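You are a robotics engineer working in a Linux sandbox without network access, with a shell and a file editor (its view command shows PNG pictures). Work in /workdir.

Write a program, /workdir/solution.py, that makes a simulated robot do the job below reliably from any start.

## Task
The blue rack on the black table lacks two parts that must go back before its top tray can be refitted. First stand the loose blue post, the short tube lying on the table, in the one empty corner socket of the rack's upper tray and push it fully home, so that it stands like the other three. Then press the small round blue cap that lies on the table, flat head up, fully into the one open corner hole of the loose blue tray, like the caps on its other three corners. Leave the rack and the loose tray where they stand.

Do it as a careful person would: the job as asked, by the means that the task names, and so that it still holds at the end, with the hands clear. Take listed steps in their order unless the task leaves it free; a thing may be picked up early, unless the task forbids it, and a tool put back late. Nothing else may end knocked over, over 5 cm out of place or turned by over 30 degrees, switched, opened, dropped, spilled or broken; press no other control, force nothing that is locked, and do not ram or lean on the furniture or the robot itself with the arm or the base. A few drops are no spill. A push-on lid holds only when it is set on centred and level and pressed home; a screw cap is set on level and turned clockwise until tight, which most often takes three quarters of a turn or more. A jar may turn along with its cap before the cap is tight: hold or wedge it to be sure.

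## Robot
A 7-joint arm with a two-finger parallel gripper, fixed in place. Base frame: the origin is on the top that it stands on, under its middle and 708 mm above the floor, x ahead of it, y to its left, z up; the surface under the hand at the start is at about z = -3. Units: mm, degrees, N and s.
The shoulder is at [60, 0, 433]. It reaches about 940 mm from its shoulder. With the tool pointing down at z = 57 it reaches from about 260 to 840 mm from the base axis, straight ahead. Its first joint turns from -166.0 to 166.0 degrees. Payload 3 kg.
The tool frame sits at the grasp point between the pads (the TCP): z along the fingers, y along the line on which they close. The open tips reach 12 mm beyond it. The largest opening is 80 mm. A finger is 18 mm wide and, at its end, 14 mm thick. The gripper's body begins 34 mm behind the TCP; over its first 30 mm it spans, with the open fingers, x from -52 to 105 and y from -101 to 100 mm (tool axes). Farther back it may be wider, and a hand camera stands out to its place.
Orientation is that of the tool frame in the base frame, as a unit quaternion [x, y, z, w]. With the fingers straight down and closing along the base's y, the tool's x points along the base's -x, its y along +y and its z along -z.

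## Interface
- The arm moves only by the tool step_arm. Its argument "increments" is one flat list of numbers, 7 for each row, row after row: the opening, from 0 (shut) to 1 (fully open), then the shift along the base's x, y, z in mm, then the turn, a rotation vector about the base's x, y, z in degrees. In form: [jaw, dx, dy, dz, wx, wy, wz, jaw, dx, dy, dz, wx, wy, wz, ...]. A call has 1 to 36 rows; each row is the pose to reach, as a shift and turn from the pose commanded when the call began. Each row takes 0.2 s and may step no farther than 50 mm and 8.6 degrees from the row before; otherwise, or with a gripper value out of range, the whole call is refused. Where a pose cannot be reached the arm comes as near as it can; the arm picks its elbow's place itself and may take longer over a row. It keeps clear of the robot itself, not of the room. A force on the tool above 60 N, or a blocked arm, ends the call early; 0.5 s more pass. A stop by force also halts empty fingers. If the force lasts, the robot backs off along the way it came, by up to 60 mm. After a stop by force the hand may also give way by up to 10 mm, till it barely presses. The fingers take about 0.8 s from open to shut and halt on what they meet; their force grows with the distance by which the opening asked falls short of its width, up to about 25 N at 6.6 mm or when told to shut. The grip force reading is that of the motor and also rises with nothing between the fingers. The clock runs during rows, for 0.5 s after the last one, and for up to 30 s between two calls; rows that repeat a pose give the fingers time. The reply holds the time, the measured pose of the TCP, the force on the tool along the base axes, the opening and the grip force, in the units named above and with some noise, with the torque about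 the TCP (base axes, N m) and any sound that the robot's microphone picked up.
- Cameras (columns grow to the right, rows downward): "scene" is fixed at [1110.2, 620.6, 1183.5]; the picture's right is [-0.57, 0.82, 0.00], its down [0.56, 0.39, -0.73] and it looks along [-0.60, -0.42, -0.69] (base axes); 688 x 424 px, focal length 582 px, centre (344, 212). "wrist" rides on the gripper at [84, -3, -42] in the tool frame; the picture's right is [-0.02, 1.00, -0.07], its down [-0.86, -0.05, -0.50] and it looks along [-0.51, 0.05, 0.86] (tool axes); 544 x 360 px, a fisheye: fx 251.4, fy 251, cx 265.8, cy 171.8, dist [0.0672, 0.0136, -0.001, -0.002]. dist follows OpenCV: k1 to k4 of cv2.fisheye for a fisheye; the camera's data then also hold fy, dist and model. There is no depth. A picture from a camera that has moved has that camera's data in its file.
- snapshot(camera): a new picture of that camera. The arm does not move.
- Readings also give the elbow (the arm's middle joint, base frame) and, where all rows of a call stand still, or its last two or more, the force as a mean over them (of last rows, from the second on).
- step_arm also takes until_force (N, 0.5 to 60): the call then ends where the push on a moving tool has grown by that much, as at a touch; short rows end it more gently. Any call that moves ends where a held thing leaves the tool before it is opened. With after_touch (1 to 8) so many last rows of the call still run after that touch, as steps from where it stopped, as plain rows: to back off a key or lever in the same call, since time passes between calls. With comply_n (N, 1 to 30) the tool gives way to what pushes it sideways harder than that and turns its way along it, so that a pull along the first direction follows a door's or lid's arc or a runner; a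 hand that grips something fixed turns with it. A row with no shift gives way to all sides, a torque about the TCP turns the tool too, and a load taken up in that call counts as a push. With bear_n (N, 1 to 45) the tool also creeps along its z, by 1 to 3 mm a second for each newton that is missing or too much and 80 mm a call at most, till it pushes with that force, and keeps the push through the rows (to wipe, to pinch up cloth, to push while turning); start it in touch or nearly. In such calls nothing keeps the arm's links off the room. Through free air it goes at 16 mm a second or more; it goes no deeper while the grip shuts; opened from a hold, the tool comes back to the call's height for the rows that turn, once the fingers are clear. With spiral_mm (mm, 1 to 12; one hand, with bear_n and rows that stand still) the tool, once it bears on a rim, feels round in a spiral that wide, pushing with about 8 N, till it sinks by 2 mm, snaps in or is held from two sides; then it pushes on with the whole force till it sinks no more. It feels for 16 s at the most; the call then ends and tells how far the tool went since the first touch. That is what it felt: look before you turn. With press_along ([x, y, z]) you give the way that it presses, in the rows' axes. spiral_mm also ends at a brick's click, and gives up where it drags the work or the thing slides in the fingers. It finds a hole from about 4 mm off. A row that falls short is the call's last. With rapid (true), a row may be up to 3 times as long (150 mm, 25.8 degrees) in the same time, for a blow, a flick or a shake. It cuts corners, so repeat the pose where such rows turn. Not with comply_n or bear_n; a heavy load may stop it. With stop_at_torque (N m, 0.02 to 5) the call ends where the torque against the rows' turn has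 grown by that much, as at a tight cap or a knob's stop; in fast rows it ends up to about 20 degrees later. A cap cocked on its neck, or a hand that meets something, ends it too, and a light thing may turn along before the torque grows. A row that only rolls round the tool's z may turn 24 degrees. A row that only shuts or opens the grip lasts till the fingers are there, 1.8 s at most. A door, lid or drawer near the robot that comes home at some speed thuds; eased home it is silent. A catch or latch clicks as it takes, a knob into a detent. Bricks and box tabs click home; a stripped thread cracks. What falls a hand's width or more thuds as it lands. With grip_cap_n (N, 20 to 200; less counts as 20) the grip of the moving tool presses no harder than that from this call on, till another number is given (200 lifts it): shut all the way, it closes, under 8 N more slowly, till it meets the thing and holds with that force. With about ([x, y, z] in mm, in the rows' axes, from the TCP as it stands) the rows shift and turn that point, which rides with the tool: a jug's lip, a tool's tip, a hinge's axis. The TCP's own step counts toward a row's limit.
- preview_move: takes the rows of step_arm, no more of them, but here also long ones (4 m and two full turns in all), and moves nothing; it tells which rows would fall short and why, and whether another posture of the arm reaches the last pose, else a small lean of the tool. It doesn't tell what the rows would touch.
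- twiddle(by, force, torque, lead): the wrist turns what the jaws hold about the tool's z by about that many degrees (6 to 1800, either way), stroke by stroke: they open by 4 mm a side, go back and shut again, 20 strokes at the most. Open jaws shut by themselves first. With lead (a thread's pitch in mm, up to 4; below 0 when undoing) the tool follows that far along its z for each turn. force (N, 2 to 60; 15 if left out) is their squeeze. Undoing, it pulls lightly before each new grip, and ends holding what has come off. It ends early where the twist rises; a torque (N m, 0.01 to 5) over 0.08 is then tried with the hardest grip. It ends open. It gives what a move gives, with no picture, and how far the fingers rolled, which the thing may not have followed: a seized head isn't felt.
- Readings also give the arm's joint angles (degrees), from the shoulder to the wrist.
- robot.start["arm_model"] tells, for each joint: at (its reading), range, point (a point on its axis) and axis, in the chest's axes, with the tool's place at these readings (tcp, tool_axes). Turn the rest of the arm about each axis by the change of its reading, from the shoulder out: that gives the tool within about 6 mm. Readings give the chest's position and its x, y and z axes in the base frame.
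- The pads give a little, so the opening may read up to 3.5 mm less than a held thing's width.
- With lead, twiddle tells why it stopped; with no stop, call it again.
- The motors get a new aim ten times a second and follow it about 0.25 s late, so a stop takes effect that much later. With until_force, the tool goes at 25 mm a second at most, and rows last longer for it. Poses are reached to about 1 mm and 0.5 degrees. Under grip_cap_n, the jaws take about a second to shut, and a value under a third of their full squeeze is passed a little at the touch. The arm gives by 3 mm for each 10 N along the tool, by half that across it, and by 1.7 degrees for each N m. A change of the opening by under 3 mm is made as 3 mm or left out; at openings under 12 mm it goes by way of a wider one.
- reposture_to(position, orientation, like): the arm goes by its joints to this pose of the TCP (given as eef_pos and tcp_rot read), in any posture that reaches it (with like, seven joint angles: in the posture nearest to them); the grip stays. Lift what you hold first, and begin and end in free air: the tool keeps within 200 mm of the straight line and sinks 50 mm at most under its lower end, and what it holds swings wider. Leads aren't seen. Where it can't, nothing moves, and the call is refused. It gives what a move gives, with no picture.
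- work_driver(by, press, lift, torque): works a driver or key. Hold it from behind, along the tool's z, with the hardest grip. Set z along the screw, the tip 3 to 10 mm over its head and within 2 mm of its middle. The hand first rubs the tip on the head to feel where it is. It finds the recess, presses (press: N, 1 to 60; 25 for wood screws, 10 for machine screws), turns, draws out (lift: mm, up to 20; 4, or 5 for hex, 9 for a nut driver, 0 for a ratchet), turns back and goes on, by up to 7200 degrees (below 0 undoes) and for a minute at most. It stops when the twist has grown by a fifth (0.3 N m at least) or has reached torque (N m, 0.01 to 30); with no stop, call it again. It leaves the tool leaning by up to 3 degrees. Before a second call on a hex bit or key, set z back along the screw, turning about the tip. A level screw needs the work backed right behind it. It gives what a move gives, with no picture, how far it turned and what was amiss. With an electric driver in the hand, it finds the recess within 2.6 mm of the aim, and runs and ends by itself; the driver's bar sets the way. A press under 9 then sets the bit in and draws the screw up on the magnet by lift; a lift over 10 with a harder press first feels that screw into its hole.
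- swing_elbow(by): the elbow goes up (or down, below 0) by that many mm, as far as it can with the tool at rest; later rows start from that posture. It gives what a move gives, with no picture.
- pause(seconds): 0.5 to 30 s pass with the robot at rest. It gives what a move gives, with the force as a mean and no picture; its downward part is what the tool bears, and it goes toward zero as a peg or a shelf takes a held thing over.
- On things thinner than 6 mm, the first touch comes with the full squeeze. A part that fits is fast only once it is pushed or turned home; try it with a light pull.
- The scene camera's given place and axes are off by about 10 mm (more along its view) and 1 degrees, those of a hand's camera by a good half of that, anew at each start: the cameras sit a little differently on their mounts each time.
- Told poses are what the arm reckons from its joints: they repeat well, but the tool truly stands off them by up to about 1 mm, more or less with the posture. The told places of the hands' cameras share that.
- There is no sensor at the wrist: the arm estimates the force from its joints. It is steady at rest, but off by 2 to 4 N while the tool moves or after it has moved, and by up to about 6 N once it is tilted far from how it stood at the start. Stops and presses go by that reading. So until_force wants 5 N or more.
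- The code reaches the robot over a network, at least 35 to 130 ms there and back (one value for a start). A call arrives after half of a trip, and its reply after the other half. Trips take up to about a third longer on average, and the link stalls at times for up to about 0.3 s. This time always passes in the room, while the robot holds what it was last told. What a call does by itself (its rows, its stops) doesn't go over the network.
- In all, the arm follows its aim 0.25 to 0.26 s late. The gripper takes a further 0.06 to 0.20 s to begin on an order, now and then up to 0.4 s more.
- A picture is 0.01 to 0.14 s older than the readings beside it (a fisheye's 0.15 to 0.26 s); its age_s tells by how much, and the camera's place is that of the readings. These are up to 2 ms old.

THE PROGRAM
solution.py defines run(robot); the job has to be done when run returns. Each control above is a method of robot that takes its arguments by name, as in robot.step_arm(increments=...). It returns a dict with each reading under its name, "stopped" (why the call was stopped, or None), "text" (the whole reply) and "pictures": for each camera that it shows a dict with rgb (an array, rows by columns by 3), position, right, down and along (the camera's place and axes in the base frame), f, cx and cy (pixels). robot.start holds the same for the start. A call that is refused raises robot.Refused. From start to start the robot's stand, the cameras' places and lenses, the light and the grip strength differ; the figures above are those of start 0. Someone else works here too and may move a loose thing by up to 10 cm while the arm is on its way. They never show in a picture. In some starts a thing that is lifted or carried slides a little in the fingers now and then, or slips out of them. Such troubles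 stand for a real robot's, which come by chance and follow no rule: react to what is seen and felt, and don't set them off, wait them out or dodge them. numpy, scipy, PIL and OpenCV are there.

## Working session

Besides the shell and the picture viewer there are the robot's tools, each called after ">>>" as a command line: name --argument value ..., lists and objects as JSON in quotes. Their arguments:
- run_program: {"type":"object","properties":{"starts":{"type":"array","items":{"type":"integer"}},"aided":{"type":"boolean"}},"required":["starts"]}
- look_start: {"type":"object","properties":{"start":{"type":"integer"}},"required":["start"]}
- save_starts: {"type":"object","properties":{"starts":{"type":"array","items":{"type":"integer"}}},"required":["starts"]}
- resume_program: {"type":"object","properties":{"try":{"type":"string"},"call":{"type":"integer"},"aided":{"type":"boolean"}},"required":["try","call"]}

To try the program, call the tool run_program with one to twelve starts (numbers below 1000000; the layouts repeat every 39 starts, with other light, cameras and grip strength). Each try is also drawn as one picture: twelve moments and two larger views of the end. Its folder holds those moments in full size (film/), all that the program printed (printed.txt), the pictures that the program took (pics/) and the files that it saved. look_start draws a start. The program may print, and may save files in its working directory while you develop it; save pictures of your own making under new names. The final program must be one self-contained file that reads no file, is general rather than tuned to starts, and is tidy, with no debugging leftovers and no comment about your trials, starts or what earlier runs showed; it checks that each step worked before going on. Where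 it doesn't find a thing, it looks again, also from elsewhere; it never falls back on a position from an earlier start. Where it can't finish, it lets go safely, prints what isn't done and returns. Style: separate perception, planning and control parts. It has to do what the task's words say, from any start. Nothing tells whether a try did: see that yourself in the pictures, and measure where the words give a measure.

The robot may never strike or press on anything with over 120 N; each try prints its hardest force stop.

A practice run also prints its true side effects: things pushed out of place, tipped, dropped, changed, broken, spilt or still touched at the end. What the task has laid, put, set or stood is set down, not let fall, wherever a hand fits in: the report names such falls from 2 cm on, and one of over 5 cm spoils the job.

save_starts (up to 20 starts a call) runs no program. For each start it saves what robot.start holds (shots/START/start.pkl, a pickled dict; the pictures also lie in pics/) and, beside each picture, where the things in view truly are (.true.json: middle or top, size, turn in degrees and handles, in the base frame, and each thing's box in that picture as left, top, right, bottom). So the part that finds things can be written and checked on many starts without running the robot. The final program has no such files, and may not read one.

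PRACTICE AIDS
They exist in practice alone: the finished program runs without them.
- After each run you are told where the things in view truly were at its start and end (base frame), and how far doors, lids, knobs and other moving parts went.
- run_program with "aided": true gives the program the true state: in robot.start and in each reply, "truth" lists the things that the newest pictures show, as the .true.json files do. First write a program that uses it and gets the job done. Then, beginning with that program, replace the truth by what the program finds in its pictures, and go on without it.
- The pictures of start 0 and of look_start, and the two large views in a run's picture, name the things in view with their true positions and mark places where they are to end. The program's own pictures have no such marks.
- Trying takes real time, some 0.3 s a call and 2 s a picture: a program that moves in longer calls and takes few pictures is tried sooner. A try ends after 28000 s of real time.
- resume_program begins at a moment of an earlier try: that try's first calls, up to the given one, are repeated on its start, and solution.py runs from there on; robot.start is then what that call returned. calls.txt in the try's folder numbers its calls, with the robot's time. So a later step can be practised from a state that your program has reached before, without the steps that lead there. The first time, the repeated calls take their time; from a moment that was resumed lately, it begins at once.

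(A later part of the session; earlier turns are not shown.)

```bash
cd /workdir && cat src/3_plan.py src/4_control.py
```

```text
# --------------------------------------------------------------------------
# Planning: free room
# --------------------------------------------------------------------------

def box_points(low, high, spacing=18.0):
    ticks = [np.linspace(a, b, int(np.ceil((b - a) / spacing)) + 1) for a, b in zip(low, high)]
    return np.stack(np.meshgrid(*ticks), axis=-1).reshape(-1, 3)


# The gripper's body, its plug, its camera and the wrist, in tool axes.
BODY_POINTS = np.vstack([box_points((-28, -101, -95), (28, 101, -34)),
                         box_points((-52, -25, -95), (-28, 25, -34)),
                         box_points((28, -28, -85), (110, 28, -34)),
                         box_points((-42, -42, -290), (42, 42, -95), 28.0)])
WRIST_RADIUS = 58.0


def fingers(gap):
    finger = box_points((-FINGER_HALF_WIDTH, gap / 2, -34),
                        (FINGER_HALF_WIDTH, gap / 2 + 16, TIP_REACH), 9.0)
    return [finger, finger * [1, -1, 1]]


def hand_points(gap, post=None):
    """Points that stand for the hand and for a post that it holds, in tool axes."""
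    load = [np.linspace(post.foot, post.head, 8)] if post else []
    return np.vstack([BODY_POINTS, *fingers(gap), *load])


@dataclass
class Block:
    """An upright box that stands on the table: the pose of its top and its half widths."""
    top: Pose
    half: tuple

    def distance(self, points):
        local = self.top.to_local(points)
        beyond = np.column_stack([abs(local[:, :2]) - self.half, local[:, 2]])
        outside = np.linalg.norm(np.maximum(beyond, 0), axis=1)
        return (outside + np.minimum(beyond.max(axis=1), 0)).min()


ROBOT_STAND = Block(Pose(np.array([-35.0, 45.0, 100.0]), np.eye(3)), (185.0, 177.0))


@dataclass(frozen=True)
class Layout:
    """The table's height, the rack, the loose tray and the rack's corner that has no post."""
    table: float
    rack: Shelf
    tray: Shelf
    vacant: int = None

    @cached_property
    def blocks(self):
        shelves = [Block(shelf.frame, CORNERS[0] + BOSS_RADIUS)
                   for shelf in (self.rack, self.tray)]
        posts = [Block(Pose(corner + UP * (POST_LENGTH - SOCKET_DEPTH), np.eye(3)), (10, 10))
                 for index, corner in enumerate(self.rack.corners()) if index != self.vacant]
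        return shelves + posts + [ROBOT_STAND]

    @cached_property
    def rack_front(self):
        """The middle and outward normal of the rack's side that faces the loose tray."""
        corners = self.rack.corners()
        middles = (corners + np.roll(corners, 1, axis=0)) / 2
        normals = unit(middles - self.rack.top)
        side = np.argmax(normals @ (self.tray.top - self.rack.top))
        return middles[side], normals[side]

    @property
    def work_spot(self):
        return at_height((self.rack.top + self.tray.top) / 2, self.table)

    def clearance(self, points):
        return min(block.distance(points) for block in self.blocks)

    def before_rack(self, point):
        """How far a point keeps from the room beside and behind the rack, which is not surveyed."""
        middle, normal = self.rack_front
        return (point - middle) @ normal

    def on_table_at(self, table):
        rack, tray = (replace(shelf, top=shelf.top + UP * (table - self.table))
                      for shelf in (self.rack, self.tray))
        return replace(self, table=table, rack=rack, tray=tray)


# --------------------------------------------------------------------------
# Planning: postures, routes, viewpoints and grasps
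# --------------------------------------------------------------------------

class Kinematics:
    """The arm's model."""

    def __init__(self, start):
        model = start["arm_model"]
        chest = Pose(np.array(start["chest position"]), np.array(start["chest axes"]).T)
        self.home = np.array(model["at"])
        self.low, self.high = np.array(model["range"]).T
        self.pivots = chest.to_base(model["point"])
        self.axes = unit(model["axis"]) @ chest.axes.T
        self.cross = np.array([np.cross(np.eye(3), axis) for axis in self.axes])
        self.tool = Pose(chest.to_base(model["tcp"]), chest.axes @ np.array(model["tool_axes"]).T)

    def forward(self, joints):
        """The tool's pose, the elbow's place and three points across the wrist."""
        angles = np.radians(joints - self.home)[:, None, None]
        turns = (np.eye(3) + np.sin(angles) * self.cross
                 + (1 - np.cos(angles)) * self.cross @ self.cross)
        links = [Pose(np.zeros(3), np.eye(3))]
        for turn, pivot in zip(turns, self.pivots):
            axes = links[-1].axes @ turn
            links.append(Pose(links[-1].to_base(pivot) - axes @ pivot, axes))
        tool = Pose(links[7].to_base(self.tool.position), links[7].axes @ self.tool.axes)
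        wrist = self.pivots[5] + np.outer([-70, 0, 70], self.axes[5])
        return tool, links[3].to_base(self.pivots[3]), links[5].to_base(wrist)

    def margins(self, joints):
        return np.minimum(joints - self.low, self.high - joints)

    def toward_base(self, point):
        return unit(level(self.pivots[0] - point))


@dataclass
class Stop:
    """A tool pose, the joints that give it, and how awkward that posture is."""
    pose: Pose
    joints: np.ndarray
    cost: float = 0.0

    @property
    def reachable(self):
        return np.isfinite(self.cost)


def tightness(room):
    return np.maximum(25 - room, 0) ** 2 / 100


class Planner:
    """Plans from the arm's present joints, for a layout and the points that move with the hand."""

    def __init__(self, kinematics, layout, joints, points):
        self.kinematics, self.layout, self.joints, self.points = kinematics, layout, joints, points

    def solve(self, pose, seed, near, pull):
        """A posture off the joints' limits, with the elbow high and before the rack."""
        arm = self.kinematics

        def residuals(joints):
            tool, elbow, _ = arm.forward(joints)
            return np.concatenate([
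                tool.position - pose.position, 200 * (tool.axes - pose.axes).ravel(),
                np.maximum(24 - arm.margins(joints), 0) / 7, (joints - near) * pull,
                [(800 - elbow[2]) / 300, max(170 - self.layout.before_rack(elbow), 0) / 30]])

        fit = least_squares(residuals, np.clip(seed, arm.low + 1, arm.high - 1),
                            bounds=(arm.low, arm.high), ftol=1e-3, max_nfev=60)
        room = self.wrist_room(arm.forward(fit.x)[2])
        if np.linalg.norm(fit.fun[:12]) > 2 or arm.margins(fit.x).min() < 3 or room < 5:
            return Stop(pose, fit.x, np.inf)
        return Stop(pose, fit.x, fit.cost + tightness(room))

    def posture(self, pose):
        """The best of all postures for a pose."""
        facing = bearing(-self.kinematics.toward_base(pose.position))
        seeds = [self.joints] + [np.array([facing, 25, 0, 140, twist, 25, roll])
                                 for twist in (-90, 0, 90) for roll in (-130, 40)]
        return min((self.solve(pose, seed, self.joints, 1 / 150) for seed in seeds),
                   key=lambda stop: stop.cost)

    def beside(self, joints, pose):
        """The posture for a pose that is most like the given one."""
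        return self.solve(pose, joints, joints, 1 / 20)

    def above(self, stop, height):
        return self.beside(stop.joints, stop.pose.shifted(UP * height))

    def room(self, pose):
        swept = pose.to_base(self.points)
        return min(self.layout.clearance(swept), swept[:, 2].min() - self.layout.table)

    def wrist_room(self, wrist):
        return self.layout.clearance(wrist) - WRIST_RADIUS

    def is_clear(self, first, last, margin):
        """Whether the hand keeps its distance while the joints run from one stop to another."""
        span = abs(last.joints - first.joints).max()
        shares = np.linspace(0, 1, 3 + int(span / 2.5))
        sweep = map(self.kinematics.forward, np.linspace(first.joints, last.joints, len(shares)))
        rooms = np.array([min(self.room(tool), self.wrist_room(wrist)) for tool, _, wrist in sweep])
        near_ends = np.minimum(rooms[0] + shares * span / 4, rooms[-1] + shares[::-1] * span / 4)
        return np.all(rooms >= np.minimum(margin, near_ends - 5))

    def waypoints(self, start, goal, count):
        """Free stops over a move and over the open table, for `count` postures along the way."""
        spot = self.layout.work_spot
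        outward = -self.kinematics.toward_base(spot)
        stops = []
        for joints, own in zip(np.linspace(start.joints, goal.joints, count),
                               np.linspace(start.pose.position, goal.pose.position, count)):
            places = [own + UP * rise for rise in (40, 130, 260)]
            places += [spot + UP * rise + outward * out
                       for rise, out in ((170, 60), (320, 60), (470, 60), (250, 180), (550, 180))]
            poses = [Pose(place, self.kinematics.forward(joints)[0].axes) for place in places]
            stops += [self.beside(joints, pose) for pose in poses if self.room(pose) > SAFE_ROOM]
        return [stop for stop in stops
                if stop.reachable and self.kinematics.margins(stop.joints).min() > 8]

    def shortest_way(self, stops, margin):
        """The shortest clear way from the first of some stops to the last, or None."""
        queue, visited = [(0.0, (0,))], set()
        while queue:
            length, path = heapq.heappop(queue)
            last = stops[path[-1]]
            if path[-1] in visited or (visited and not self.is_clear(stops[path[-2]], last, margin)):
                continue
            if last is stops[-1]:
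                return [stops[index] for index in path[1:]]
            visited.add(path[-1])
            for index, stop in enumerate(stops):
                leg = 30 + np.linalg.norm(stop.joints - last.joints)
                heapq.heappush(queue, (length + leg, path + (index,)))
        return None

    def route(self, goal):
        """Stops that lead to the goal clear of the things on the table."""
        if not goal.reachable:
            raise Setback("a pose is out of the arm's reach")
        start = Stop(self.kinematics.forward(self.joints)[0], self.joints)
        if self.is_clear(start, goal, SAFE_ROOM):
            return [goal]
        for count, margin in ((3, SAFE_ROOM), (5, SAFE_ROOM), (7, SAFE_ROOM / 2)):
            if way := self.shortest_way([start, *self.waypoints(start, goal, count), goal], margin):
                return way
        raise Setback("there is no clear way for the arm")

    def way_out(self):
        """A level direction from the room beside the rack toward the open table."""
        middle, normal = self.layout.rack_front
        along = np.cross(UP, normal)
        return unit(normal - along * np.sign(along @ self.kinematics.toward_base(middle)))

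    def viewpoint(self, camera, target, axes, distance, aside):
        """A free stop from which the hand camera sees the target `aside` (degrees), or None."""
        sight = unit([*np.tan(np.radians(aside)), 1.0])
        for extra in (0, 30, 80, 160, 260):
            pose = Pose(target - axes @ camera.to_base(sight * (distance + extra)), axes)
            if self.room(pose) > 18 and (stop := self.posture(pose)).reachable:
                return stop
        return None

    def best_approach(self, poses, height, penalties=0.0):
        """Of some poses, the index of the one best reached from above, and the stop over it."""
        rooms = np.array([self.layout.clearance(pose.to_base(self.points)) for pose in poses])
        penalties = penalties + tightness(rooms)
        least, choice = np.inf, None
        for index in np.argsort(penalties):
            if rooms[index] > 2 and penalties[index] < least:
                low = self.posture(poses[index])
                high = self.above(low, height)
                if high.reachable and penalties[index] + low.cost < least:
                    least, choice = penalties[index] + low.cost, (index, high)
        if choice is None:
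            raise Setback("there is no room for the hand")
        return choice

    def over(self, point, height, camera_side=None):
        """The best stop with the fingertips pointing down at a point from some height."""
        sides = range(0, 360, 30) if camera_side is None else camera_side + np.arange(-50, 51, 25)
        poses = [Pose(point + UP * (TIP_REACH + 10), hand_axes(side)) for side in sides]
        return self.best_approach(poses, height - 10)[1]

    def post_grasp(self, post, height):
        """The best grip on a lying post, and the stop above it."""
        grips = [PostGrip(axis, distance, skew) for axis in (post.axis, -post.axis)
                 for distance in POST_GRIPS for skew in (0, -20, 20)]
        penalties = np.array([abs(grip.distance - POST_GRIPS[0]) / 8 + abs(grip.skew) / 6
                              for grip in grips])
        index, stop = self.best_approach([grip.pose(post) for grip in grips], height, penalties)
        return grips[index], stop

    def post_insertion(self, held, socket, height):
        """The best stop outside the rack's corner that holds the post upright over the socket."""
        turns = np.arange(-45, 46, 15)
        poses = [upright_pose(held, socket, socket.outward + turn) for turn in turns]
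        return self.best_approach(poses, height, abs(turns) / 90)[1]


@dataclass
class PostGrip:
    """A grip on a lying post: the way to its head, the distance from its foot, the hand's skew."""
    headward: np.ndarray
    distance: float
    skew: float

    def orient(self, post):
        return post if post.axis @ self.headward > 0 else post.reversed()

    def pose(self, post):
        """Upright fingers with their tips on the table: deep in the pads the post stays put."""
        post = self.orient(post)
        place = post.foot + post.axis * self.distance + UP * (TIP_REACH - POST_RADIUS)
        return Pose(place, hand_axes(bearing(-post.axis) + self.skew))


def upright_pose(held, socket, side):
    """The tool pose that stands the held post on the socket's mouth, from the bearing `side`."""
    axes = hand_axes(side, -90.0)
    axis = axes @ held.axis
    axes = rotation(unit(np.cross(axis, UP)) * angle_between(axis, UP)) @ axes
    return Pose(socket.centre - axes @ held.foot, axes)


def search_pattern(side, spacing, count):
    """Level offsets around a spot, nearest first, reaching farthest along the bearing `side`."""
    cells = [(a + b / 2, b * 0.87) for a in range(-4, 5) for b in range(-4, 5)]
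    cells.sort(key=lambda cell: np.hypot(cell[0], 1.2 * cell[1]))
    return [spacing * (a * heading(side) + b * heading(side + 90)) for a, b in cells[:count]]


# --------------------------------------------------------------------------
# Control
# --------------------------------------------------------------------------

class Arm:
    """Moves the robot and keeps its last reading."""

    MAX_ROWS = 36

    def __init__(self, robot):
        self.robot = robot
        self.reading = robot.start
        self.kinematics = Kinematics(robot.start)
        self.opening = MAX_GAP

    @property
    def pose(self):
        return Pose(np.array(self.reading["eef_pos"], float),
                    Rotation.from_quat(self.reading["tcp_rot"]).as_matrix())

    @property
    def joints(self):
        return np.array(self.reading["joint angles"], float)

    @property
    def gap(self):
        return self.reading["finger_gap"]

    @property
    def height(self):
        return self.reading["eef_pos"][2]

    @property
    def holds_something(self):
        return self.opening == 0 and self.gap > 4

    @property
    def heard_snap(self):
        return any(line.startswith("heard") and "snap" in line
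                   for line in self.reading["text"].splitlines())

    def check_free_run(self):
        stopped = self.reading["stopped"]
        if stopped and "left the tool" in stopped:
            raise Setback("the part slipped out of the fingers")
        if stopped:
            raise Collision(f"the arm met something ({stopped})")

    def step(self, shift, turn=(0.0, 0.0, 0.0), stride=20.0, rest=0, **options):
        """Shift and turn the tool in even rows, then rest; tells why it was stopped, if it was."""
        change = np.concatenate([shift, turn])
        left = max(1, int(np.ceil(max(np.linalg.norm(shift) / stride, np.linalg.norm(turn) / 6))))
        change = change / left
        while left:
            count = min(left, self.MAX_ROWS - rest)
            left -= count
            steps = list(range(1, count + 1)) + [count] * (0 if left else rest)
            rows = [[self.opening / MAX_GAP, *(change * step)] for step in steps]
            self.reading = self.robot.step_arm(increments=np.ravel(rows).tolist(), **options)
            if self.reading["stopped"]:
                break
        return self.reading["stopped"]

    def move(self, goal, stride=20.0, **options):
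        """Go straight to a pose through free air."""
        here = self.pose
        self.step(goal.position - here.position, rotvec(goal.axes @ here.axes.T), stride, **options)
        self.check_free_run()
        if np.linalg.norm(goal.position - self.pose.position) > 10:
            raise Setback("the arm fell short of a pose")

    def settle(self, goal, tolerance=0.6):
        """Go to a pose and correct what the arm misses it by."""
        for _ in range(3):
            self.move(goal, rest=1)
            if np.linalg.norm(level(goal.position - self.pose.position)) < tolerance:
                break

    def rise(self, distance):
        self.step(UP * distance)
        self.check_free_run()

    def swing(self, stop, splits=2):
        """Go to a stop by the joints; where that is refused, in shorter legs or straight."""
        try:
            self.reading = self.robot.reposture_to(
                position=stop.pose.position.tolist(), like=stop.joints.tolist(),
                orientation=Rotation.from_matrix(stop.pose.axes).as_quat().tolist())
        except self.robot.Refused:
            if splits:
                joints = (self.joints + stop.joints) / 2
                self.swing(Stop(self.kinematics.forward(joints)[0], joints), splits - 1)
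                self.swing(stop, splits - 1)
            else:
                self.move(stop.pose)
        self.check_free_run()

    def set_gap(self, gap):
        if gap != self.opening:
            self.opening = gap
            self.step(np.zeros(3))

    def feel_down(self, distance, force, stride=1.0):
        """Sink until the push has grown by `force`; tells whether it did."""
        stride = max(stride, distance / (self.MAX_ROWS - 1))
        return bool(self.step(-UP * distance, stride=stride, until_force=force))

    def picture(self, camera):
        """A picture taken with the arm at rest."""
        self.reading = self.robot.pause(seconds=0.5)
        return self.robot.snapshot(camera=camera)["pictures"][camera]
```

```bash
cd /workdir && cat src/1_coarse.py src/2_fine.py src/2_parts.py
```

```text
# --------------------------------------------------------------------------
# Perception: cameras
# --------------------------------------------------------------------------

def blueness(rgb):
    """How much each pixel looks like the blue plastic, from 0 to 1."""
    red, green, blue = cv2.split(cv2.GaussianBlur(rgb, (0, 0), 0.7))
    hue = (blue - red) / (np.maximum(green - red, 0) + 4)
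    strength = (blue - red) / (blue + red + 60) * np.clip((hue - 0.6) / 0.3, 0, 1)
    typical = max(np.percentile(strength, 98), 0.3)
    return np.clip((strength / typical - 0.25) / 0.4, 0, 1).astype(np.float32)


class View:
    """A picture with its lens and the pose of its camera."""

    def __init__(self, picture):
        self.rgb = np.asarray(picture["rgb"], np.float32)
        self.blue = blueness(self.rgb)
        self.focal = np.array([picture["f"], picture.get("fy", picture["f"])])
        self.centre = np.array([picture["cx"], picture["cy"]])
        self.dist = picture["dist"] if picture.get("model") == "fisheye" else None
        axes = np.column_stack([picture["right"], picture["down"], picture["along"]])
        self.told = self.pose = Pose(np.asarray(picture["position"], float), axes)
        self.fingers = []

    @property
    def eye(self):
        return self.pose.position

    def mounted(self, mount):
        """This view with a shift and a turn (camera axes) added to its told pose."""
        view = copy.copy(self)
        view.pose = Pose(self.told.to_base(mount[:3]), self.told.axes @ rotation(mount[3:]))
        return view

    def project(self, points):
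        local = self.pose.to_local(points)
        if self.dist is None:
            scale = 1.0 / np.maximum(local[..., 2], 1.0)
        else:
            aside = np.maximum(np.hypot(local[..., 0], local[..., 1]), 1e-9)
            angle = np.minimum(np.arctan2(aside, local[..., 2]), 1.5)
            scale = angle * np.polyval([*self.dist[::-1], 1.0], angle ** 2) / aside
        return local[..., :2] * scale[..., None] * self.focal + self.centre

    def shows(self, pixels, margin=2):
        size = np.array(self.blue.shape[::-1])
        inside = np.all((pixels >= margin) & (pixels <= size - 1 - margin), axis=-1)
        if self.dist is not None:
            inside &= np.linalg.norm((pixels - self.centre) / self.focal, axis=-1) < 1.12
        return inside

    def sample(self, image, points):
        """The values of `image` where the points appear; NaN outside the picture."""
        pixels = self.project(points)
        return np.where(self.shows(pixels), interpolate(image, pixels), np.nan)

    def cast(self, points, z):
        """Where the sight lines through the points meet the height z."""
        sight = np.asarray(points) - self.eye
        return self.eye + sight * (z - self.eye[2]) / np.minimum(sight[..., 2:], -1.0)


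def interpolate(image, pixels):
    return map_coordinates(image, [pixels[..., 1], pixels[..., 0]], order=1, mode="nearest")


class Plan:
    """A view redrawn to scale on a level square."""

    def __init__(self, view, middle, reach, cell):
        steps = np.arange(-reach, reach + cell / 2, cell)
        x, y = np.meshgrid(steps, steps)
        self.view, self.cell, self.z = view, cell, middle[2]
        self.points = np.dstack([x, y, np.zeros_like(x)]) + middle
        blue = view.sample(view.blue, self.points)
        self.seen = np.isfinite(blue).astype(np.float32)
        self.blue = np.nan_to_num(blue).astype(np.float32)

    def without_pale(self):
        """Count glare and the white arm, which may both hide blue, as hardly seen."""
        pale = self.view.sample(self.view.rgb.min(axis=2), self.points) > 95
        self.seen[pale & (self.blue < 0.7)] = 0.1
        return self

    def silhouette(self, solids):
        """The cells that some convex solids (point sets) hide from the camera."""
        mask = np.zeros(self.blue.shape, np.uint8)
        for solid in solids:
            cells = (self.view.cast(solid, self.z) - self.points[0, 0])[:, :2] / self.cell
            hull = cv2.convexHull(np.round(cells * 16).astype(np.int32))
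            cv2.fillConvexPoly(mask, hull, 255, cv2.LINE_AA, 4)
        return mask.astype(np.float32) / 255

    def stencil(self, reach, yaw=0.0):
        """Coordinates of a small square of cells, in axes turned by `yaw`."""
        count = int(np.ceil(reach / self.cell))
        x, y = np.meshgrid(*[np.arange(-count, count + 1) * self.cell] * 2)
        cos, sin, _ = heading(yaw)
        return x * cos + y * sin, y * cos - x * sin

    def mean_blue(self, stencil, unseen):
        """Mean blueness under a stencil laid on each cell; unseen cells count as `unseen`."""
        image = self.blue * self.seen + unseen * (1 - self.seen)
        kernel = stencil.astype(np.float32) / max(stencil.sum(), 1e-6)
        return cv2.filter2D(image, -1, kernel, borderType=cv2.BORDER_REPLICATE)

    def peak(self, scores):
        index = np.unravel_index(np.argmax(scores), scores.shape)
        return scores[index], self.points[index[-2:]], index[0]


# --------------------------------------------------------------------------
# Perception: the rack and the loose tray
# --------------------------------------------------------------------------

@dataclass
class Shelf:
    """The loose tray or the rack: the middle of its top rim, its turn and its height."""
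    top: np.ndarray
    yaw: float
    height: float

    @property
    def frame(self):
        return Pose(self.top, rotation(UP * self.yaw))

    def corners(self, inset=0.0, drop=0.0):
        flat = CORNERS - np.sign(CORNERS) * inset
        return self.frame.to_base(np.column_stack([flat, np.full(4, -drop)]))

    def outward(self, corner):
        """The bearing in which a corner points."""
        return self.yaw + bearing(np.sign(CORNERS[corner]))

    def pinned(self, corner, place):
        """This shelf, shifted on the table so that a corner stands at a measured place."""
        return replace(self, top=self.top + level(place - self.corners()[corner]))

    def solids(self):
        drops = (0.0, RACK_HEIGHT - TRAY_HEIGHT) if self.height > TRAY_HEIGHT else (0.0,)
        basins = [np.vstack([self.corners(-6, drop), self.corners(10, drop + 50)])
                  for drop in drops]
        return basins + [column(corner, -self.height, 9.0) for corner in self.corners()]


def column(end, rise, radius):
    ring = end + radius * np.array([heading(angle) for angle in range(0, 360, 45)])
    return np.vstack([ring, ring + UP * rise])


def outline_weights(plan, shelf):
    """Weights for a shelf's silhouette and for the band around it."""
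    mask = plan.silhouette(shelf.solids())
    band = mask - cv2.GaussianBlur(mask, (0, 0), 14.0 / plan.cell)
    return 0.1 * mask + np.maximum(band, 0), np.maximum(-band, 0)


def outline_score(plan, shelf):
    """How blue a shelf's silhouette is, less how blue the band around it is."""
    def mean(weights):
        seen = weights * plan.seen
        doubt = 0.2 * (weights.sum() - seen.sum()) + 1e-3
        return ((seen * plan.blue).sum() + 0.5 * doubt) / (seen.sum() + doubt)

    inside, around = outline_weights(plan, shelf)
    return mean(inside) - mean(around)


def fit_shelf(view, guess, cell):
    """Shift and turn a guess until its silhouette fits; returns the score and the shelf."""
    plan = Plan(view, guess.top, 450.0, cell).without_pale()

    def moved(change):
        return replace(guess, top=guess.top + level(change), yaw=guess.yaw + change[2] / 3)

    best = minimize(lambda change: -outline_score(plan, moved(change)), np.zeros(3),
                    method="Nelder-Mead",
                    options={"initial_simplex": np.vstack([np.zeros(3), 25 * np.eye(3)]),
                             "xatol": cell / 6, "fatol": 1e-3, "maxfev": 120})
    return -best.fun, moved(best.x)


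def search_shelf(view, near, height, radius, yaws=range(0, 180, 10)):
    """The score and pose of the best shelf whose top lies around `near`."""
    plan = Plan(view, near, 450.0 + radius, 10.0).without_pale()
    scores = []
    for yaw in yaws:
        inside, around = outline_weights(plan, Shelf(near, yaw, height))
        scores.append(plan.mean_blue(inside, 0.6) - plan.mean_blue(around, 0.4))
    too_far = np.linalg.norm(plan.points - near, axis=-1) > radius
    _, top, turn = plan.peak(np.array(scores) - too_far)
    return fit_shelf(view, Shelf(top, yaws[turn], height), 7.0)


def shelf_candidates(view, table, height):
    """Scored matches for a shelf of that height within the arm's reach."""
    spots = [np.array([x, y, table + height])
             for x in range(0, 900, 280) for y in range(-700, 701, 280)]
    return [search_shelf(view, spot, height, 200.0) for spot in spots
            if np.hypot(*spot[:2]) < 950 and view.shows(view.project(spot), margin=-100)]


def find_shelves(view, table):
    """The rack and the loose tray that best explain a picture, or None."""
    trays = shelf_candidates(view, table, TRAY_HEIGHT)
    pairs = [(rack_score + tray_score, rack, tray)
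             for rack_score, rack in shelf_candidates(view, table, RACK_HEIGHT)
             for tray_score, tray in trays
             if min(rack_score, tray_score) > 0.52 and stand_apart(view, rack, tray)]
    if not pairs:
        return None
    _, rack, tray = max(pairs, key=lambda pair: pair[0])
    return fit_shelf(view, rack, 3.0)[1], fit_shelf(view, tray, 3.0)[1]


def stand_apart(view, rack, tray):
    """False where both matches lie on the same blue patch."""
    tiers = view.cast([rack.top, at_height(rack.top, tray.top[2])], tray.top[2])
    return np.linalg.norm(tiers - tray.top, axis=1).min() > 2 * CORNERS[0, 0]


# --------------------------------------------------------------------------
# Perception: exact outlines
#
# A shape gives points on its outline as seen from an eye, with the outline's
# tangents and outward directions there, and a copy of itself changed by a few
# numbers. Its edges are looked for across that outline and then fitted.
# --------------------------------------------------------------------------

def ring_directions(first, second, angles):
    angles = np.radians(angles)[:, None]
    return (np.cos(angles) * first + np.sin(angles) * second,
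            np.cos(angles) * second - np.sin(angles) * first)


@dataclass
class Hole:
    """A corner hole's mouth. Only its outer arc is round: the rims cut into the rest."""
    centre: np.ndarray
    outward: float
    radius: float = HOLE_RADIUS

    def outline(self, eye):
        out, along = ring_directions(heading(self.outward), heading(self.outward + 90),
                                     np.linspace(-100, 100, 31))
        return self.centre + self.radius * out, along, out

    def changed(self, by):
        return replace(self, centre=self.centre + by[:3], radius=self.radius + by[3])

    @staticmethod
    def edge_strength(slope, blue_slope, rough):
        return slope[1] + slope[2]


@dataclass
class Cap:
    """The cap's head, by the middle of its top."""
    centre: np.ndarray
    radius: float = CAP_RADIUS

    def outline(self, eye):
        out, along = ring_directions(heading(0), heading(90), np.arange(0, 360, 10))
        points = self.centre + self.radius * out
        near_side = np.sum((eye - points) * out, axis=1) > 0
        return points - np.outer(np.where(near_side, CAP_HEAD, CAP_HEAD / 3), UP), along, out

    def changed(self, by):
        return replace(self, centre=self.centre + by[:3], radius=self.radius + by[3])

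    @staticmethod
    def edge_strength(slope, blue_slope, rough):
        return -100 * blue_slope if rough else slope[0] - slope[2]


@dataclass
class Boss(Hole):
    """The outside of the loose tray's thin corner tube, as seen from over the tray."""
    radius: float = TUBE_RADIUS

    edge_strength = staticmethod(Cap.edge_strength)


@dataclass
class Post:
    """A post, by the middle of its foot and the direction to its head. Its ends have matt bands."""
    foot: np.ndarray
    axis: np.ndarray
    radius: float = POST_RADIUS
    shown: float = POST_LENGTH

    @property
    def centre(self):
        return self.foot + self.axis * POST_LENGTH / 2

    @property
    def head(self):
        return self.foot + self.axis * POST_LENGTH

    def reversed(self):
        return replace(self, foot=self.head, axis=-self.axis)

    def carried(self, pose):
        return replace(self, foot=pose.to_base(self.foot), axis=pose.axes @ self.axis)

    def outline(self, eye):
        offset = eye - self.foot
        height = offset @ self.axis
        offset = offset - height * self.axis
        front = unit(offset)
        side = np.cross(self.axis, front)
        graze = np.degrees(np.arccos(min(self.radius / np.linalg.norm(offset), 1.0)))
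        stations = self.foot + np.outer(np.linspace(3, self.shown - 3, 24), self.axis)
        parts = [(stations + self.radius * out, self.axis, out)
                 for out in ring_directions(front, side, [-graze, graze])[0]]
        rings = [(self.foot, -self.axis, height < 0),
                 (self.foot + POST_BAND * self.axis, -self.axis, False),
                 (self.head, self.axis, height > POST_LENGTH)]
        for middle, facing, open_to_eye in rings[:2 if self.shown < POST_LENGTH else 3]:
            out, along = ring_directions(front, side, np.linspace(-50, 50, 9) + 180 * open_to_eye)
            parts.append((middle + self.radius * out, along, facing))
        return [np.vstack(arrays) for arrays in zip(*(np.broadcast_arrays(*p) for p in parts))]

    def changed(self, by):
        return replace(self, foot=self.foot + by[:3], radius=self.radius + by[3],
                       axis=unit(self.axis + by[4:] / POST_LENGTH))

    edge_strength = staticmethod(Cap.edge_strength)


class HeldPost(Post):
    """From close by, the post's flanks mirror the room, so its edges may have any colour."""

    @staticmethod
    def edge_strength(slope, blue_slope, rough):
        return np.linalg.norm(slope, axis=0)


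class Edges:
    """The strongest edge across each point of a shape's outline, within `reach` pixels."""

    def __init__(self, view, shape, reach):
        self.view, self.eye = view, view.eye
        points, along, out = shape.outline(self.eye)
        pixels = view.project(points)
        normals = unit(view.project(points + 0.1 * along) - pixels)[:, ::-1] * [1, -1]
        leaving = view.project(points + 0.1 * out) - pixels
        self.normals = normals * np.where(np.sum(normals * leaving, axis=1) < 0, -1, 1)[:, None]
        offsets = np.arange(-reach - 2, reach + 2.01, 0.125)
        lines = pixels[:, None] + offsets[:, None] * self.normals[:, None]
        profiles = np.array([interpolate(image, lines)
                             for image in (*cv2.split(view.rgb), view.blue)])
        slopes = 8 * gaussian_filter1d(profiles, 6.0, order=1, axis=-1, mode="nearest")
        strength = shape.edge_strength(slopes[:3], slopes[3], reach > 3)[:, 16:-16]
        best = strength.argmax(axis=1)
        self.pixels = lines[np.arange(len(best)), best + 16]
        self.found = ((best > 0) & (best < strength.shape[1] - 1) & (strength.max(axis=1) > 2.5)
                      & view.shows(self.pixels))

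    def errors(self, shape, view=None):
        """How many pixels a shape's outline lies from the edges that were found."""
        pixels = (view or self.view).project(shape.outline(self.eye)[0])
        return np.sum((pixels - self.pixels) * self.normals, axis=1)[self.found]

    def agreement(self, shape, pixels=0.8):
        """The share of the outline that lies on an edge."""
        return np.sum(abs(self.errors(shape)) < pixels) / len(self.found)


def soften(errors, scale):
    """Errors whose squares grow only slowly beyond `scale`, so that stray edges count little."""
    return np.sign(errors) * np.sqrt(np.log1p((errors / scale) ** 2))


def track(view, shape, freedom, reaches=(6, 2.5, 2)):
    """Fit a shape to one picture; the rows of `freedom` are the likely changes of its numbers."""
    freedom = np.asarray(freedom, float)
    amounts = np.zeros(len(freedom))
    for reach in reaches:
        edges = Edges(view, shape.changed(amounts @ freedom), reach)
        for scale in (reach / 2, max(reach / 8, 0.4)):
            amounts = least_squares(lambda x: np.concatenate(
                [soften(edges.errors(shape.changed(x @ freedom)), scale), x]), amounts, ftol=1e-4).x
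    return shape.changed(amounts @ freedom), edges


def calibrate(sightings, shape):
    """The hand camera's true mount and a shape's place, from its edges in several views."""
    spread = np.array([5.0, 5.0, 5.0, 0.5, 0.5, 0.5, 15.0, 15.0, 5.0, 1.0])

    def residuals(x):
        errors = [edges.errors(shape.changed(x[6:]), edges.view.mounted(x[:6]))
                  for edges in sightings]
        return np.concatenate([soften(np.concatenate(errors), 2.0) / 2, x / spread])

    x = least_squares(residuals, np.zeros(10)).x
    return x[:6], shape.changed(x[6:])


# --------------------------------------------------------------------------
# Perception: the open holes and the loose parts
# --------------------------------------------------------------------------

def sectors(x, y, inner, outer):
    """Stencils for the eighths of a ring."""
    radius, sector = np.hypot(x, y), np.floor(np.arctan2(y, x) / np.pi * 4) % 8
    return [(radius > inner) & (radius < outer) & (sector == k) for k in range(8)]


def spot_hole(view, guess, reach):
    """The likeness and place of the best dark, blue-rimmed disc near a guess."""
    plan = Plan(view, guess.centre, reach + 20.0, 0.7)
    light = np.log(np.nan_to_num(view.sample(view.rgb[..., 1:].sum(axis=2), plan.points)) + 30)
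    x, y = plan.stencil(BOSS_RADIUS)

    def means(stencils):
        return np.array([cv2.filter2D(light, -1, stencil / stencil.sum()) for stencil in stencils])

    rim = sectors(x, y, HOLE_RADIUS + 0.5, BOSS_RADIUS)
    steps = means(rim) - means(sectors(x, y, HOLE_RADIUS - 4.5, HOLE_RADIUS - 1))
    likeness = np.sort(steps, axis=0)[:4].mean(axis=0) * (plan.mean_blue(sum(rim), -5.0) > 0.2)
    likeness[np.linalg.norm(plan.points - guess.centre, axis=-1) > reach] = -1
    score, centre, _ = plan.peak(likeness)
    return score, replace(guess, centre=centre)


def corner_darkness(view, corner):
    """How much darker a shelf's corner is in its middle than on its rim; 0 where it is not seen."""
    plan = Plan(view, corner, 24.0, 1.0)
    if not plan.seen.all():
        return 0.0
    light = np.log(view.sample(view.rgb[..., 1:].sum(axis=2), plan.points) + 30)
    radius = np.linalg.norm(plan.points - corner, axis=-1)
    return np.percentile(light, 90) - light[radius < HOLE_RADIUS - 2].mean()


def fit_hole(view, guess):
    return track(view, guess, np.diag([3.0, 3.0, 0.0, 0.3]), (4, 2))


def locate_boss(view, guess, reach):
    """The likeness, place and edges of the tray's corner tube near a guess."""
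    plan = Plan(view, guess.centre, reach + 32.0, 0.7)
    x, y = plan.stencil(30, guess.outward - 45)
    radius, beyond_rims = np.hypot(x, y), np.maximum(x, y) - 5
    outside = np.minimum(radius - guess.radius, beyond_rims)
    ring = (radius > 8) & (radius < 30)
    likeness = plan.mean_blue(ring & (outside < 0), 0.0) - plan.mean_blue(ring & (outside > 0), 1.0)
    score, centre, _ = plan.peak(likeness)
    return score, *track(view, replace(guess, centre=centre), np.diag([3.0, 3.0, 0.0, 0.2]))


def table_plan(view, middle, reach, covers):
    """A plan of the table around a spot, less what the solids `covers` hide."""
    plan = Plan(view, middle, reach, max(reach / 150, 1.0))
    plan.seen *= cv2.GaussianBlur(plan.silhouette(covers), (0, 0), 4.0 / plan.cell) < 0.1
    return plan


def spot_post(view, near, reach, covers):
    """The likeness and place of the best post lying around a spot on the table."""
    plan = table_plan(view, near + UP * POST_RADIUS, reach + POST_LENGTH / 2, covers)
    yaws = np.arange(0.0, 180.0, 4.0)
    scores = []
    for yaw in yaws:
        x, y = plan.stencil(POST_LENGTH / 2 + 20, yaw)
        outside = np.maximum(abs(x) - POST_LENGTH / 2, abs(y) - POST_RADIUS)
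        scores.append(plan.mean_blue(outside < -1, 0.3)
                      - plan.mean_blue((outside > 2) & (outside < 12), 0.2))
    score, centre, turn = plan.peak(np.array(scores))
    axis, sight = heading(yaws[turn]), centre - view.eye
    parallax = POST_RADIUS * np.clip(sight @ axis, -POST_LENGTH / 2, POST_LENGTH / 2) / -sight[2]
    return score, Post(centre - axis * (POST_LENGTH / 2 + parallax), axis)


def spot_cap(view, near, reach, covers):
    """The likeness and place of the best cap lying around a spot on the table."""
    plan = table_plan(view, near + UP * CAP_HEIGHT, reach + 30, covers)
    x, y = plan.stencil(2 * CAP_RADIUS)
    inside = [plan.mean_blue(part, 0.0) for part in sectors(x, y, 0, CAP_RADIUS - 1)]
    around = [plan.mean_blue(part, 0.3) for part in sectors(x, y, CAP_RADIUS + 2, 2 * CAP_RADIUS)]
    likeness = np.sort(inside, axis=0)[:4].mean(axis=0) - np.sort(around, axis=0)[-2:].mean(axis=0)
    score, centre, _ = plan.peak(likeness)
    return score, Cap(centre)


def fit_cap(view, guess):
    return track(view, guess, np.diag([4.0, 4.0, 0.0, 0.5]), (8, 4, 2.5, 2))


def post_freedom(shifts, tilts, radius=0.0):
    """Rows for `track` that shift a post's foot, swing its head and change its radius."""
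    return ([[*shift, 0, 0, 0, 0] for shift in shifts] + [[0, 0, 0, 0, *tilt] for tilt in tilts]
            + [[0, 0, 0, radius, 0, 0, 0]])


def best_post_fit(view, guess, freedom, trials):
    """The best of several fits, each begun with its own slide along the post and its own reaches."""
    fits = [track(view, replace(guess, foot=guess.foot + slide * guess.axis), freedom, reaches)
            for slide, reaches in trials]
    return max(fits, key=lambda fit: fit[1].agreement(fit[0], 1.2)
               - np.linalg.norm(fit[0].foot - guess.foot) / 300)


def fit_lying_post(view, guess):
    if (view.eye - guess.centre) @ guess.axis > 0:
        guess = guess.reversed()
    across = np.cross(UP, guess.axis)
    freedom = post_freedom([5 * guess.axis, 5 * across], [8 * across], 0.5)
    return best_post_fit(view, guess, freedom, [(slide, (10, 5, 2.5, 2)) for slide in (0, -7, 7)])


def fit_held_post(view, guess, tool):
    """The fingers let a post slide and swing only in the plane of their pads."""
    x, y, z = tool.axes.T
    freedom = post_freedom([8 * x, y, 5 * z], [8 * np.cross(y, guess.axis), y])
    trials = [(0, (3, 2)), (0, (8, 3, 2))] + [(slide, (20, 8, 3, 2)) for slide in range(-15, 16, 5)]
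    return best_post_fit(view, guess, freedom, trials)
```

```bash
cd /workdir && cat dev/build.sh dev/log.py dev/sm.py dev/rep.py dev/ed.py dev/common.py dev/fits.py; ls runs | tail -40
```

```text
#!/bin/bash
# usage: build.sh [job file] ; with the development wrapper
cd /workdir; cat src/0_head.py src/1_coarse.py $(ls src/2_*.py 2>/dev/null) src/3_*.py src/4_control.py "${@:-src/5_job.py}" dev/log.py > solution.py; python3 -m py_compile solution.py

# ---- development wrapper
import pickle, time as _time, traceback as _tb
np.set_printoptions(suppress=True, precision=2, linewidth=300)
SHOTS=[]; NOTES=[]; SPY=[]
def _f(a):
    if isinstance(a,(float,np.floating)): return f'{a:.2f}'
    if isinstance(a,list): return '['+' '.join(map(_f,a))+']'
    return ' '.join(str(a).replace('array','').replace('np.float64','').split())
def note(*a,shape=None,edges=None):
    t=' '.join(map(_f,a)); print('   #',t,'' if shape is None else _f(shape.centre)+' r'+_f(shape.radius),file=SPY[0].log,flush=True)
    NOTES.append(dict(text=t,shot=len(SHOTS)-1,n=SPY[0].n,shape=None if shape is None else (type(shape).__name__,dict(shape.__dict__)),
        pose=None if edges is None else (edges.view.pose.position,edges.view.pose.axes),px=None if edges is None else edges.pixels[edges.found]))
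_print=print
def print(*a,**k):
    _print(*a,**k)
    if 'file' not in k: note('PRINT',*a)
class Spy:
    def __init__(s, robot):
        s._r=robot; s.start=robot.start; s.Refused=robot.Refused; s.last=robot.start; s.tag=''; s.log=open('log.txt','w'); s.n=0
    def __getattr__(s,name):
        f=getattr(s._r,name)
        def call(**kw):
            s.n+=1
            try: r=f(**kw)
            except s.Refused as e:
                note('REFUSED',name,e,{k:np.round(v).tolist() for k,v in kw.items() if k in('position','like')}); raise
            if name=='snapshot':
                tag=s.tag or [x.name for x in _tb.extract_stack() if x.name not in('call','picture','look','look_at','<genexpr>','<listcomp>')][-1]
                SHOTS.append(dict(tag=tag,n=s.n,reply=r,last={k:v for k,v in s.last.items() if k!='pictures'})); print(s.n,'snap',tag,file=s.log,flush=True)
            else:
                s.last=r
                ex={k:(np.round(v).astype(int).tolist() if k=='like' else v) for k,v in kw.items() if k not in('increments','position','orientation','seconds')}
                if 'increments' in kw: ex['d']=np.round(kw['increments'][-6:-3],1).tolist()
                snd=[l for l in r['text'].split('\n') if 'sound' in l or 'heard' in l]
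                print(s.n,name[:5],r['time'],r['eef_pos'],'F',r['contact_force'],'g',r['finger_gap'],'q',np.round(r['joint angles']).astype(int).tolist(),ex,(r['stopped'] or '')[:75],*snd,file=s.log,flush=True)
            return r
        return call
_run=run
def run(robot):
    spy=Spy(robot); SPY.append(spy)
    try: _run(spy)
    finally:
        pickle.dump(SHOTS,open('shots.pkl','wb')); pickle.dump(NOTES,open('notes.pkl','wb')); pickle.dump(robot.start,open('start.pkl','wb'))
# one-line summaries of runs
exec(open('/workdir/dev/common.py').read())
import re
for run in sys.argv[1:]:
    T=truth(int(run.split('start')[-1].strip('/'))); o=[]
    for n in pickle.load(open(run+'/notes.pkl','rb')):
        t=n['text']; w=t.split()
        err=lambda k:str((globals()[n['shape'][0]](**n['shape'][1]).centre-T[k]).round(1).tolist()).replace(' ','')
        if w[0]=='calibrated': o.append('sock'+err('sock'))
        if w[0]=='post' and np.linalg.norm(eval(err('post'))[:2])>1.5: o.append('post'+err('post'))
        if w[0]=='cap': o.append('cap'+err('cap'))
        if w[0]=='hole' and float(w[3])>.6: o.append('hole'+err('hole')+w[3])
        elif w[0]=='hole': o.append('d'+w[3])
        if w[0]=='peck': o.append('p'+t.split(']')[1].split()[0][:-1]+'*'*t.endswith('True'))
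        if w[0]=='pressed': o.append('PR'+w[1])
        if w[0]=='PRINT' and 'home.' not in t: o.append(f"<{n['n']} {t.split(': ')[-1][:30]}>")
    print(run.split('/')[1],*o)
# rep.py PATTERN runs... : notes with errors against the true places
exec(open('/workdir/dev/common.py').read())
import re
for run in sys.argv[2:]:
    T=truth(int(run.split('start')[-1].strip('/'))); print('==',run)
    for n in pickle.load(open(run+'/notes.pkl','rb')):
        if not re.match(sys.argv[1],n['text']): continue
        o=''
        if n['shape']:
            sh=globals()[n['shape'][0]](**n['shape'][1]); c=sh.centre
            k=min(('sock','cap','post','hole'),key=lambda k:np.linalg.norm(T[k]-c))
            if not n['text'].startswith('held'): o=f' | {k} err {(c-T[k]).round(1)} r{sh.radius:.2f}'
        print(n['n'],' '.join((n['text'][:200]+o).split()))
def sub(f,*pairs):
    p='/workdir/src/'+f; s=open(p).read()
    for a,b in zip(pairs[::2],pairs[1::2]):
        assert s.count(a)==1,(f,s.count(a),a)
        s=s.replace(a,b)
    open(p,'w').write(s)
def cut(f,a,b,new):
    p='/workdir/src/'+f; s=open(p).read(); i=s.index(a); j=s.index(b,i) if b else len(s)
    open(p,'w').write(s[:i]+new+s[j:])
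import sys,pickle,json,time,glob,os,numpy as np
sys.path.insert(0,'/workdir/dev')
from mont import mont
for f in sorted(glob.glob('/workdir/src/[0-5]*.py')): exec(compile(open(f).read(),f,'exec'))
np.set_printoptions(suppress=True,precision=2,linewidth=200)
FIXED=('blue middle tray','blue top tray','blue post','long black post','black middle tray','blue corner cap')
def rough(T):
    t=[t for t in T if t['name']=='blue top tray'][0]; r=[t for t in T if t['name']=='blue middle tray'][0]
    d=np.array(r['centre'])-t['centre']
    return np.array([*t['centre'][:2],t['centre'][2]-35,bearing(d)-bearing([200,594])])
def wpose(x): return Pose(x[:3],rotation(UP*x[3]))
def nominal():
    if os.path.exists('/workdir/dev/nom.pkl'): return pickle.load(open('/workdir/dev/nom.pkl','rb'))
    obs={}
    for p in glob.glob('/workdir/shots/*'):
        s=int(p.split('/')[-1])%39
        for c in('scene','wrist'): obs.setdefault(s,[]).extend(json.load(open(f'{p}/pics/000_{c}.true.json'))['things'])
    X={s:rough(T) for s,T in obs.items()}; pts=[]; O=[]
    for s,T in obs.items():
        for c in {tuple(t['centre']) for t in T if t['name'] in FIXED}:
            l=wpose(X[s]).to_local(c); k=[i for i,q in enumerate(pts) if np.linalg.norm(q-l)<12]
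            if not k: pts.append(l); k=[len(pts)-1]
            O.append((s,k[0],np.array(c)))
    pts=np.array(pts)
    for it in range(5):
        for k in range(len(pts)): pts[k]=np.mean([wpose(X[s]).to_local(c) for s,j,c in O if j==k],axis=0)
        for s in X: X[s]=least_squares(lambda x:np.concatenate([wpose(x).to_base(pts[j])-c for t,j,c in O if t==s]),X[s]).x
    pickle.dump((X,pts),open('/workdir/dev/nom.pkl','wb')); return X,pts
NX,NP=nominal()
def near(l): return NP[np.argmin(np.linalg.norm(NP-l,axis=1))]
def truth(s):
    x=NX[s%39]; W=wpose(x); tb=x[2]+near([0,0,35])[2]-35
    return dict(yaw=x[3],table=tb,sock=at_height(W.to_base(near([79,462,119])),tb+238),cap=at_height(W.to_base(near([0,290,5])),tb+10.4),
      post=W.to_base(near([120,257,10])),hole=at_height(W.to_base(near([-98,150,67])+near([98,-150,67])-near([-98,-150,67])),tb+70),W=W)
def load(run):
    S=pickle.load(open(run+'/shots.pkl','rb'))
    for s in S:
        s['pic']=list(s['reply']['pictures'].values())[0]; s['view']=View(s['pic']); s['tool']=Pose(np.array(s['last']['eef_pos']),Rotation.from_quat(s['last']['tcp_rot']).as_matrix())
    return S,truth(int(run.split('start')[-1].strip('/')))
def draw(view,shape,edges=None,size=200,pad=10):
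    px=view.project(shape.outline(view.eye)[0]); c=(px.max(0)+px.min(0))/2; r=(px.max(0)-px.min(0)).max()/2*1.25+pad; k=size/(2*r)
    M=np.array([[k,0,size/2-k*c[0]],[0,k,size/2-k*c[1]]]); im=cv2.warpAffine(np.ascontiguousarray(view.rgb[...,::-1]),M,(size,size),flags=cv2.INTER_CUBIC)
    im=np.clip(im*255/max(np.percentile(im,99),80),0,255).astype(np.uint8)
    for p in px: cv2.circle(im,tuple(((M@[*p,1])*8).astype(int).tolist()),6,(0,0,255),-1,cv2.LINE_AA,3)
    if edges:
        for p in edges.pixels[edges.found]: cv2.circle(im,tuple(((M@[*p,1])*8).astype(int).tolist()),3,(0,255,255),-1,cv2.LINE_AA,3)
    return im
# fits.py PATTERN size runs... : crops with fitted outlines
exec(open('/workdir/dev/common.py').read())
import re,types
ims=[]; size=int(sys.argv[2])
for run in sys.argv[3:]:
    S=pickle.load(open(run+'/shots.pkl','rb'))
    for n in pickle.load(open(run+'/notes.pkl','rb')):
        if n['pose'] is None or not re.match(sys.argv[1],n['text']): continue
        v=View(list(S[n['shot']]['reply']['pictures'].values())[0]); v.pose=Pose(*n['pose'])
        im=draw(v,globals()[n['shape'][0]](**n['shape'][1]),types.SimpleNamespace(pixels=n['px'],found=slice(None)),size)
        cv2.putText(im,f"{run.split('start')[-1]}:{n['n']} {n['text'][:16]}",(2,12),0,.4,(0,255,255),1); ims.append(im)
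cv2.imwrite('pics/v.png',mont(ims,min(len(ims),1600//size)))
005_start0
006_start0
007_start0
008_start0
010_start13
010_start17
010_start21
010_start28
011_start28
012_start17
013_start17
014_start0
014_start18
014_start21
015_start0
015_start18
015_start21
016_start1
016_start2
016_start3
016_start4
016_start5
016_start6
016_start7
016_start8
017_start10
017_start11
017_start12
017_start13
017_start14
017_start15
017_start16
017_start17
017_start7
017_start9
018_start10
018_start13
018_start14
018_start17
018_start3
```

```bash
cd /workdir && ls runs/017_start14 runs/017_start13 | head -40; python3 dev/sm.py runs/016* runs/017*; python3 dev/fits.py 'cap|hole' 200 runs/017_start1[0-6]
```

```text
runs/017_start13:
calls.txt
film
film.png
log.txt
notes.pkl
pics
printed.txt
shots.pkl
solution.py
start.pkl

runs/017_start14:
calls.txt
film
film.png
log.txt
notes.pkl
pics
printed.txt
shots.pkl
solution.py
start.pkl
016_start1 sock[0.0,0.4,-1.1] p11.8 PR1.11 cap[-0.5,0.7,0.5] hole[1.4,-0.0,0.5]0.81 p7.7 d0.05 PR0.00 d0.10
016_start2 sock[0.1,-0.2,-0.0] p14.2 PR0.23 cap[0.4,-0.4,0.5] hole[-0.9,0.7,0.7]1.32 p2.8 p8.0 d0.06 PR-0.30 d0.40
016_start3 sock[0.3,0.2,-1.0] p13.1 PR1.22 cap[0.3,-0.7,0.0] <76 the arm met something (the hel> cap[-27.1,9.7,0.0] hole[0.3,0.9,-0.1]0.77 p2.2 p6.6 d0.12 PR0.20 d0.26
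016_start4 sock[-0.0,0.5,0.6] post[-2.1,2.3,3.0] p14.8 PR-0.79 cap[0.4,0.4,0.2] hole[-0.0,0.3,0.3]1.44 p7.9 d0.14 PR-0.30 d0.24
016_start5 sock[0.4,0.0,0.3] p14.4 PR0.19 cap[0.5,0.7,0.8] hole[0.4,0.5,0.8]1.46 p2.7 p7.1 d0.16 PR0.00 d0.26
016_start6 sock[0.1,-0.5,-0.1] post[-10.9,13.3,-1.9] p13.9 PR0.44 cap[1.3,-0.3,0.1] hole[0.1,0.2,0.4]1.39 p8.4 d0.15 PR-0.20 d0.23
016_start7 sock[-0.3,-0.0,2.1] post[-7.2,9.9,0.8] p1.1 p1.0 p1.0 p0.7 p0.9 p0.9 p0.6 p0.7 p-4.3 p-4.4 p-4.4 p-4.4 p-4.3 p-4.4 p-4.3 p-4.5 p-4.4 p-4.4 p-4.4 p-4.5 p-4.4 p-4.3 p-4.4 p-4.4 p-4.5 p-4.1 p-4.3 <156 the post does not go into the > <160 the arm met something (the for> <162 the arm met something (the for> <164 the arm met something (the for> <166 the arm met something (the for> <168 the arm met something (the for> <168 standing the post in the rack'> <168 pressing the cap into the loos>
016_start8 sock[0.5,0.9,-1.6] p13.2 PR1.97 cap[0.7,-0.7,-0.4] hole[-0.5,-0.1,-0.2]1.28 p3.3 p8.8 d0.05 PR-0.30 d0.18
017_start10 sock[0.6,0.4,1.8] p2.6 p2.6 p2.6 p2.7 p16.4* PR-1.74 cap[2.0,-0.7,1.1] hole[-0.0,0.6,1.3]1.12 p0.0 p1.1 p0.4 p-0.4 p1.2 p0.0 p0.6 p0.1 p3.7 d0.18 PR-0.10 d0.25
017_start11 sock[-0.3,-0.5,-2.9] p12.0* PR2.31 cap[-1.2,-0.1,-0.0] hole[1.1,1.3,0.3]0.99 p0.2 p0.6 p0.0 p0.8 p0.6 p0.6 p0.5 p3.0 d0.14 PR-0.40 d0.26
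017_start12 sock[0.5,0.6,-0.0] post[1.3,-0.8,6.1] p14.0* PR0.07 cap[1.4,0.3,0.2] hole[-0.2,0.3,0.4]1.36 p0.4 p3.5 d0.13 PR0.10 d0.40
017_start13 sock[0.6,-0.2,0.5] post[0.6,-2.4,4.0] p14.0* PR-0.01 cap[0.9,-0.3,1.0] d0.33 hole[0.0,0.3,0.8]1.08 p3.2 d0.09 PR-0.50 d0.13
017_start14 sock[-0.2,0.1,-0.0] p14.5* PR-0.51 cap[-0.8,0.7,0.3] <78 the part slipped out of the fi> cap[-135.9,-76.9,-0.0] <96 the part slipped out of the fi> cap[-143.6,-43.1,0.2] hole[1.4,-0.7,0.2]0.84 <115 the tray's corner is not where> <116 the part slipped out of the fi> <122 there is no room for the hand.> <122 pressing the cap into the loos>
017_start15 sock[-0.0,0.5,-0.4] p0.0 p12.8* PR0.93 cap[0.4,0.6,0.8] hole[-0.7,0.6,0.6]1.38 p-0.2 p3.0 d0.10 PR0.10 d0.33
017_start16 sock[0.5,0.2,-2.2] p12.4* PR2.04 cap[-0.2,0.7,0.2] hole[1.5,-0.3,0.1]0.93 p3.2 d0.12 PR0.10 d0.22
017_start17 sock[-0.1,0.2,-0.4] p13.4* <52 the arm fell short of a pose.> PR0.51 cap[0.6,0.6,0.2] <72 the part slipped out of the fi> cap[5.4,4.7,0.9] hole[-0.4,0.6,0.5]1.37 p2.4 d0.03 PR-0.10 d0.09
017_start7 sock[-0.3,0.0,1.8] p15.1* PR-2.09 cap[1.2,-0.3,1.7] hole[0.2,0.6,1.9]1.23 p2.6 d0.06 PR-0.50 d0.08
017_start9 sock[0.3,-0.0,-0.6] p13.1* PR0.91 cap[0.6,-0.3,0.9] hole[0.0,1.0,0.6]1.29 p3.0 d0.07 PR-0.30 d0.41
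```

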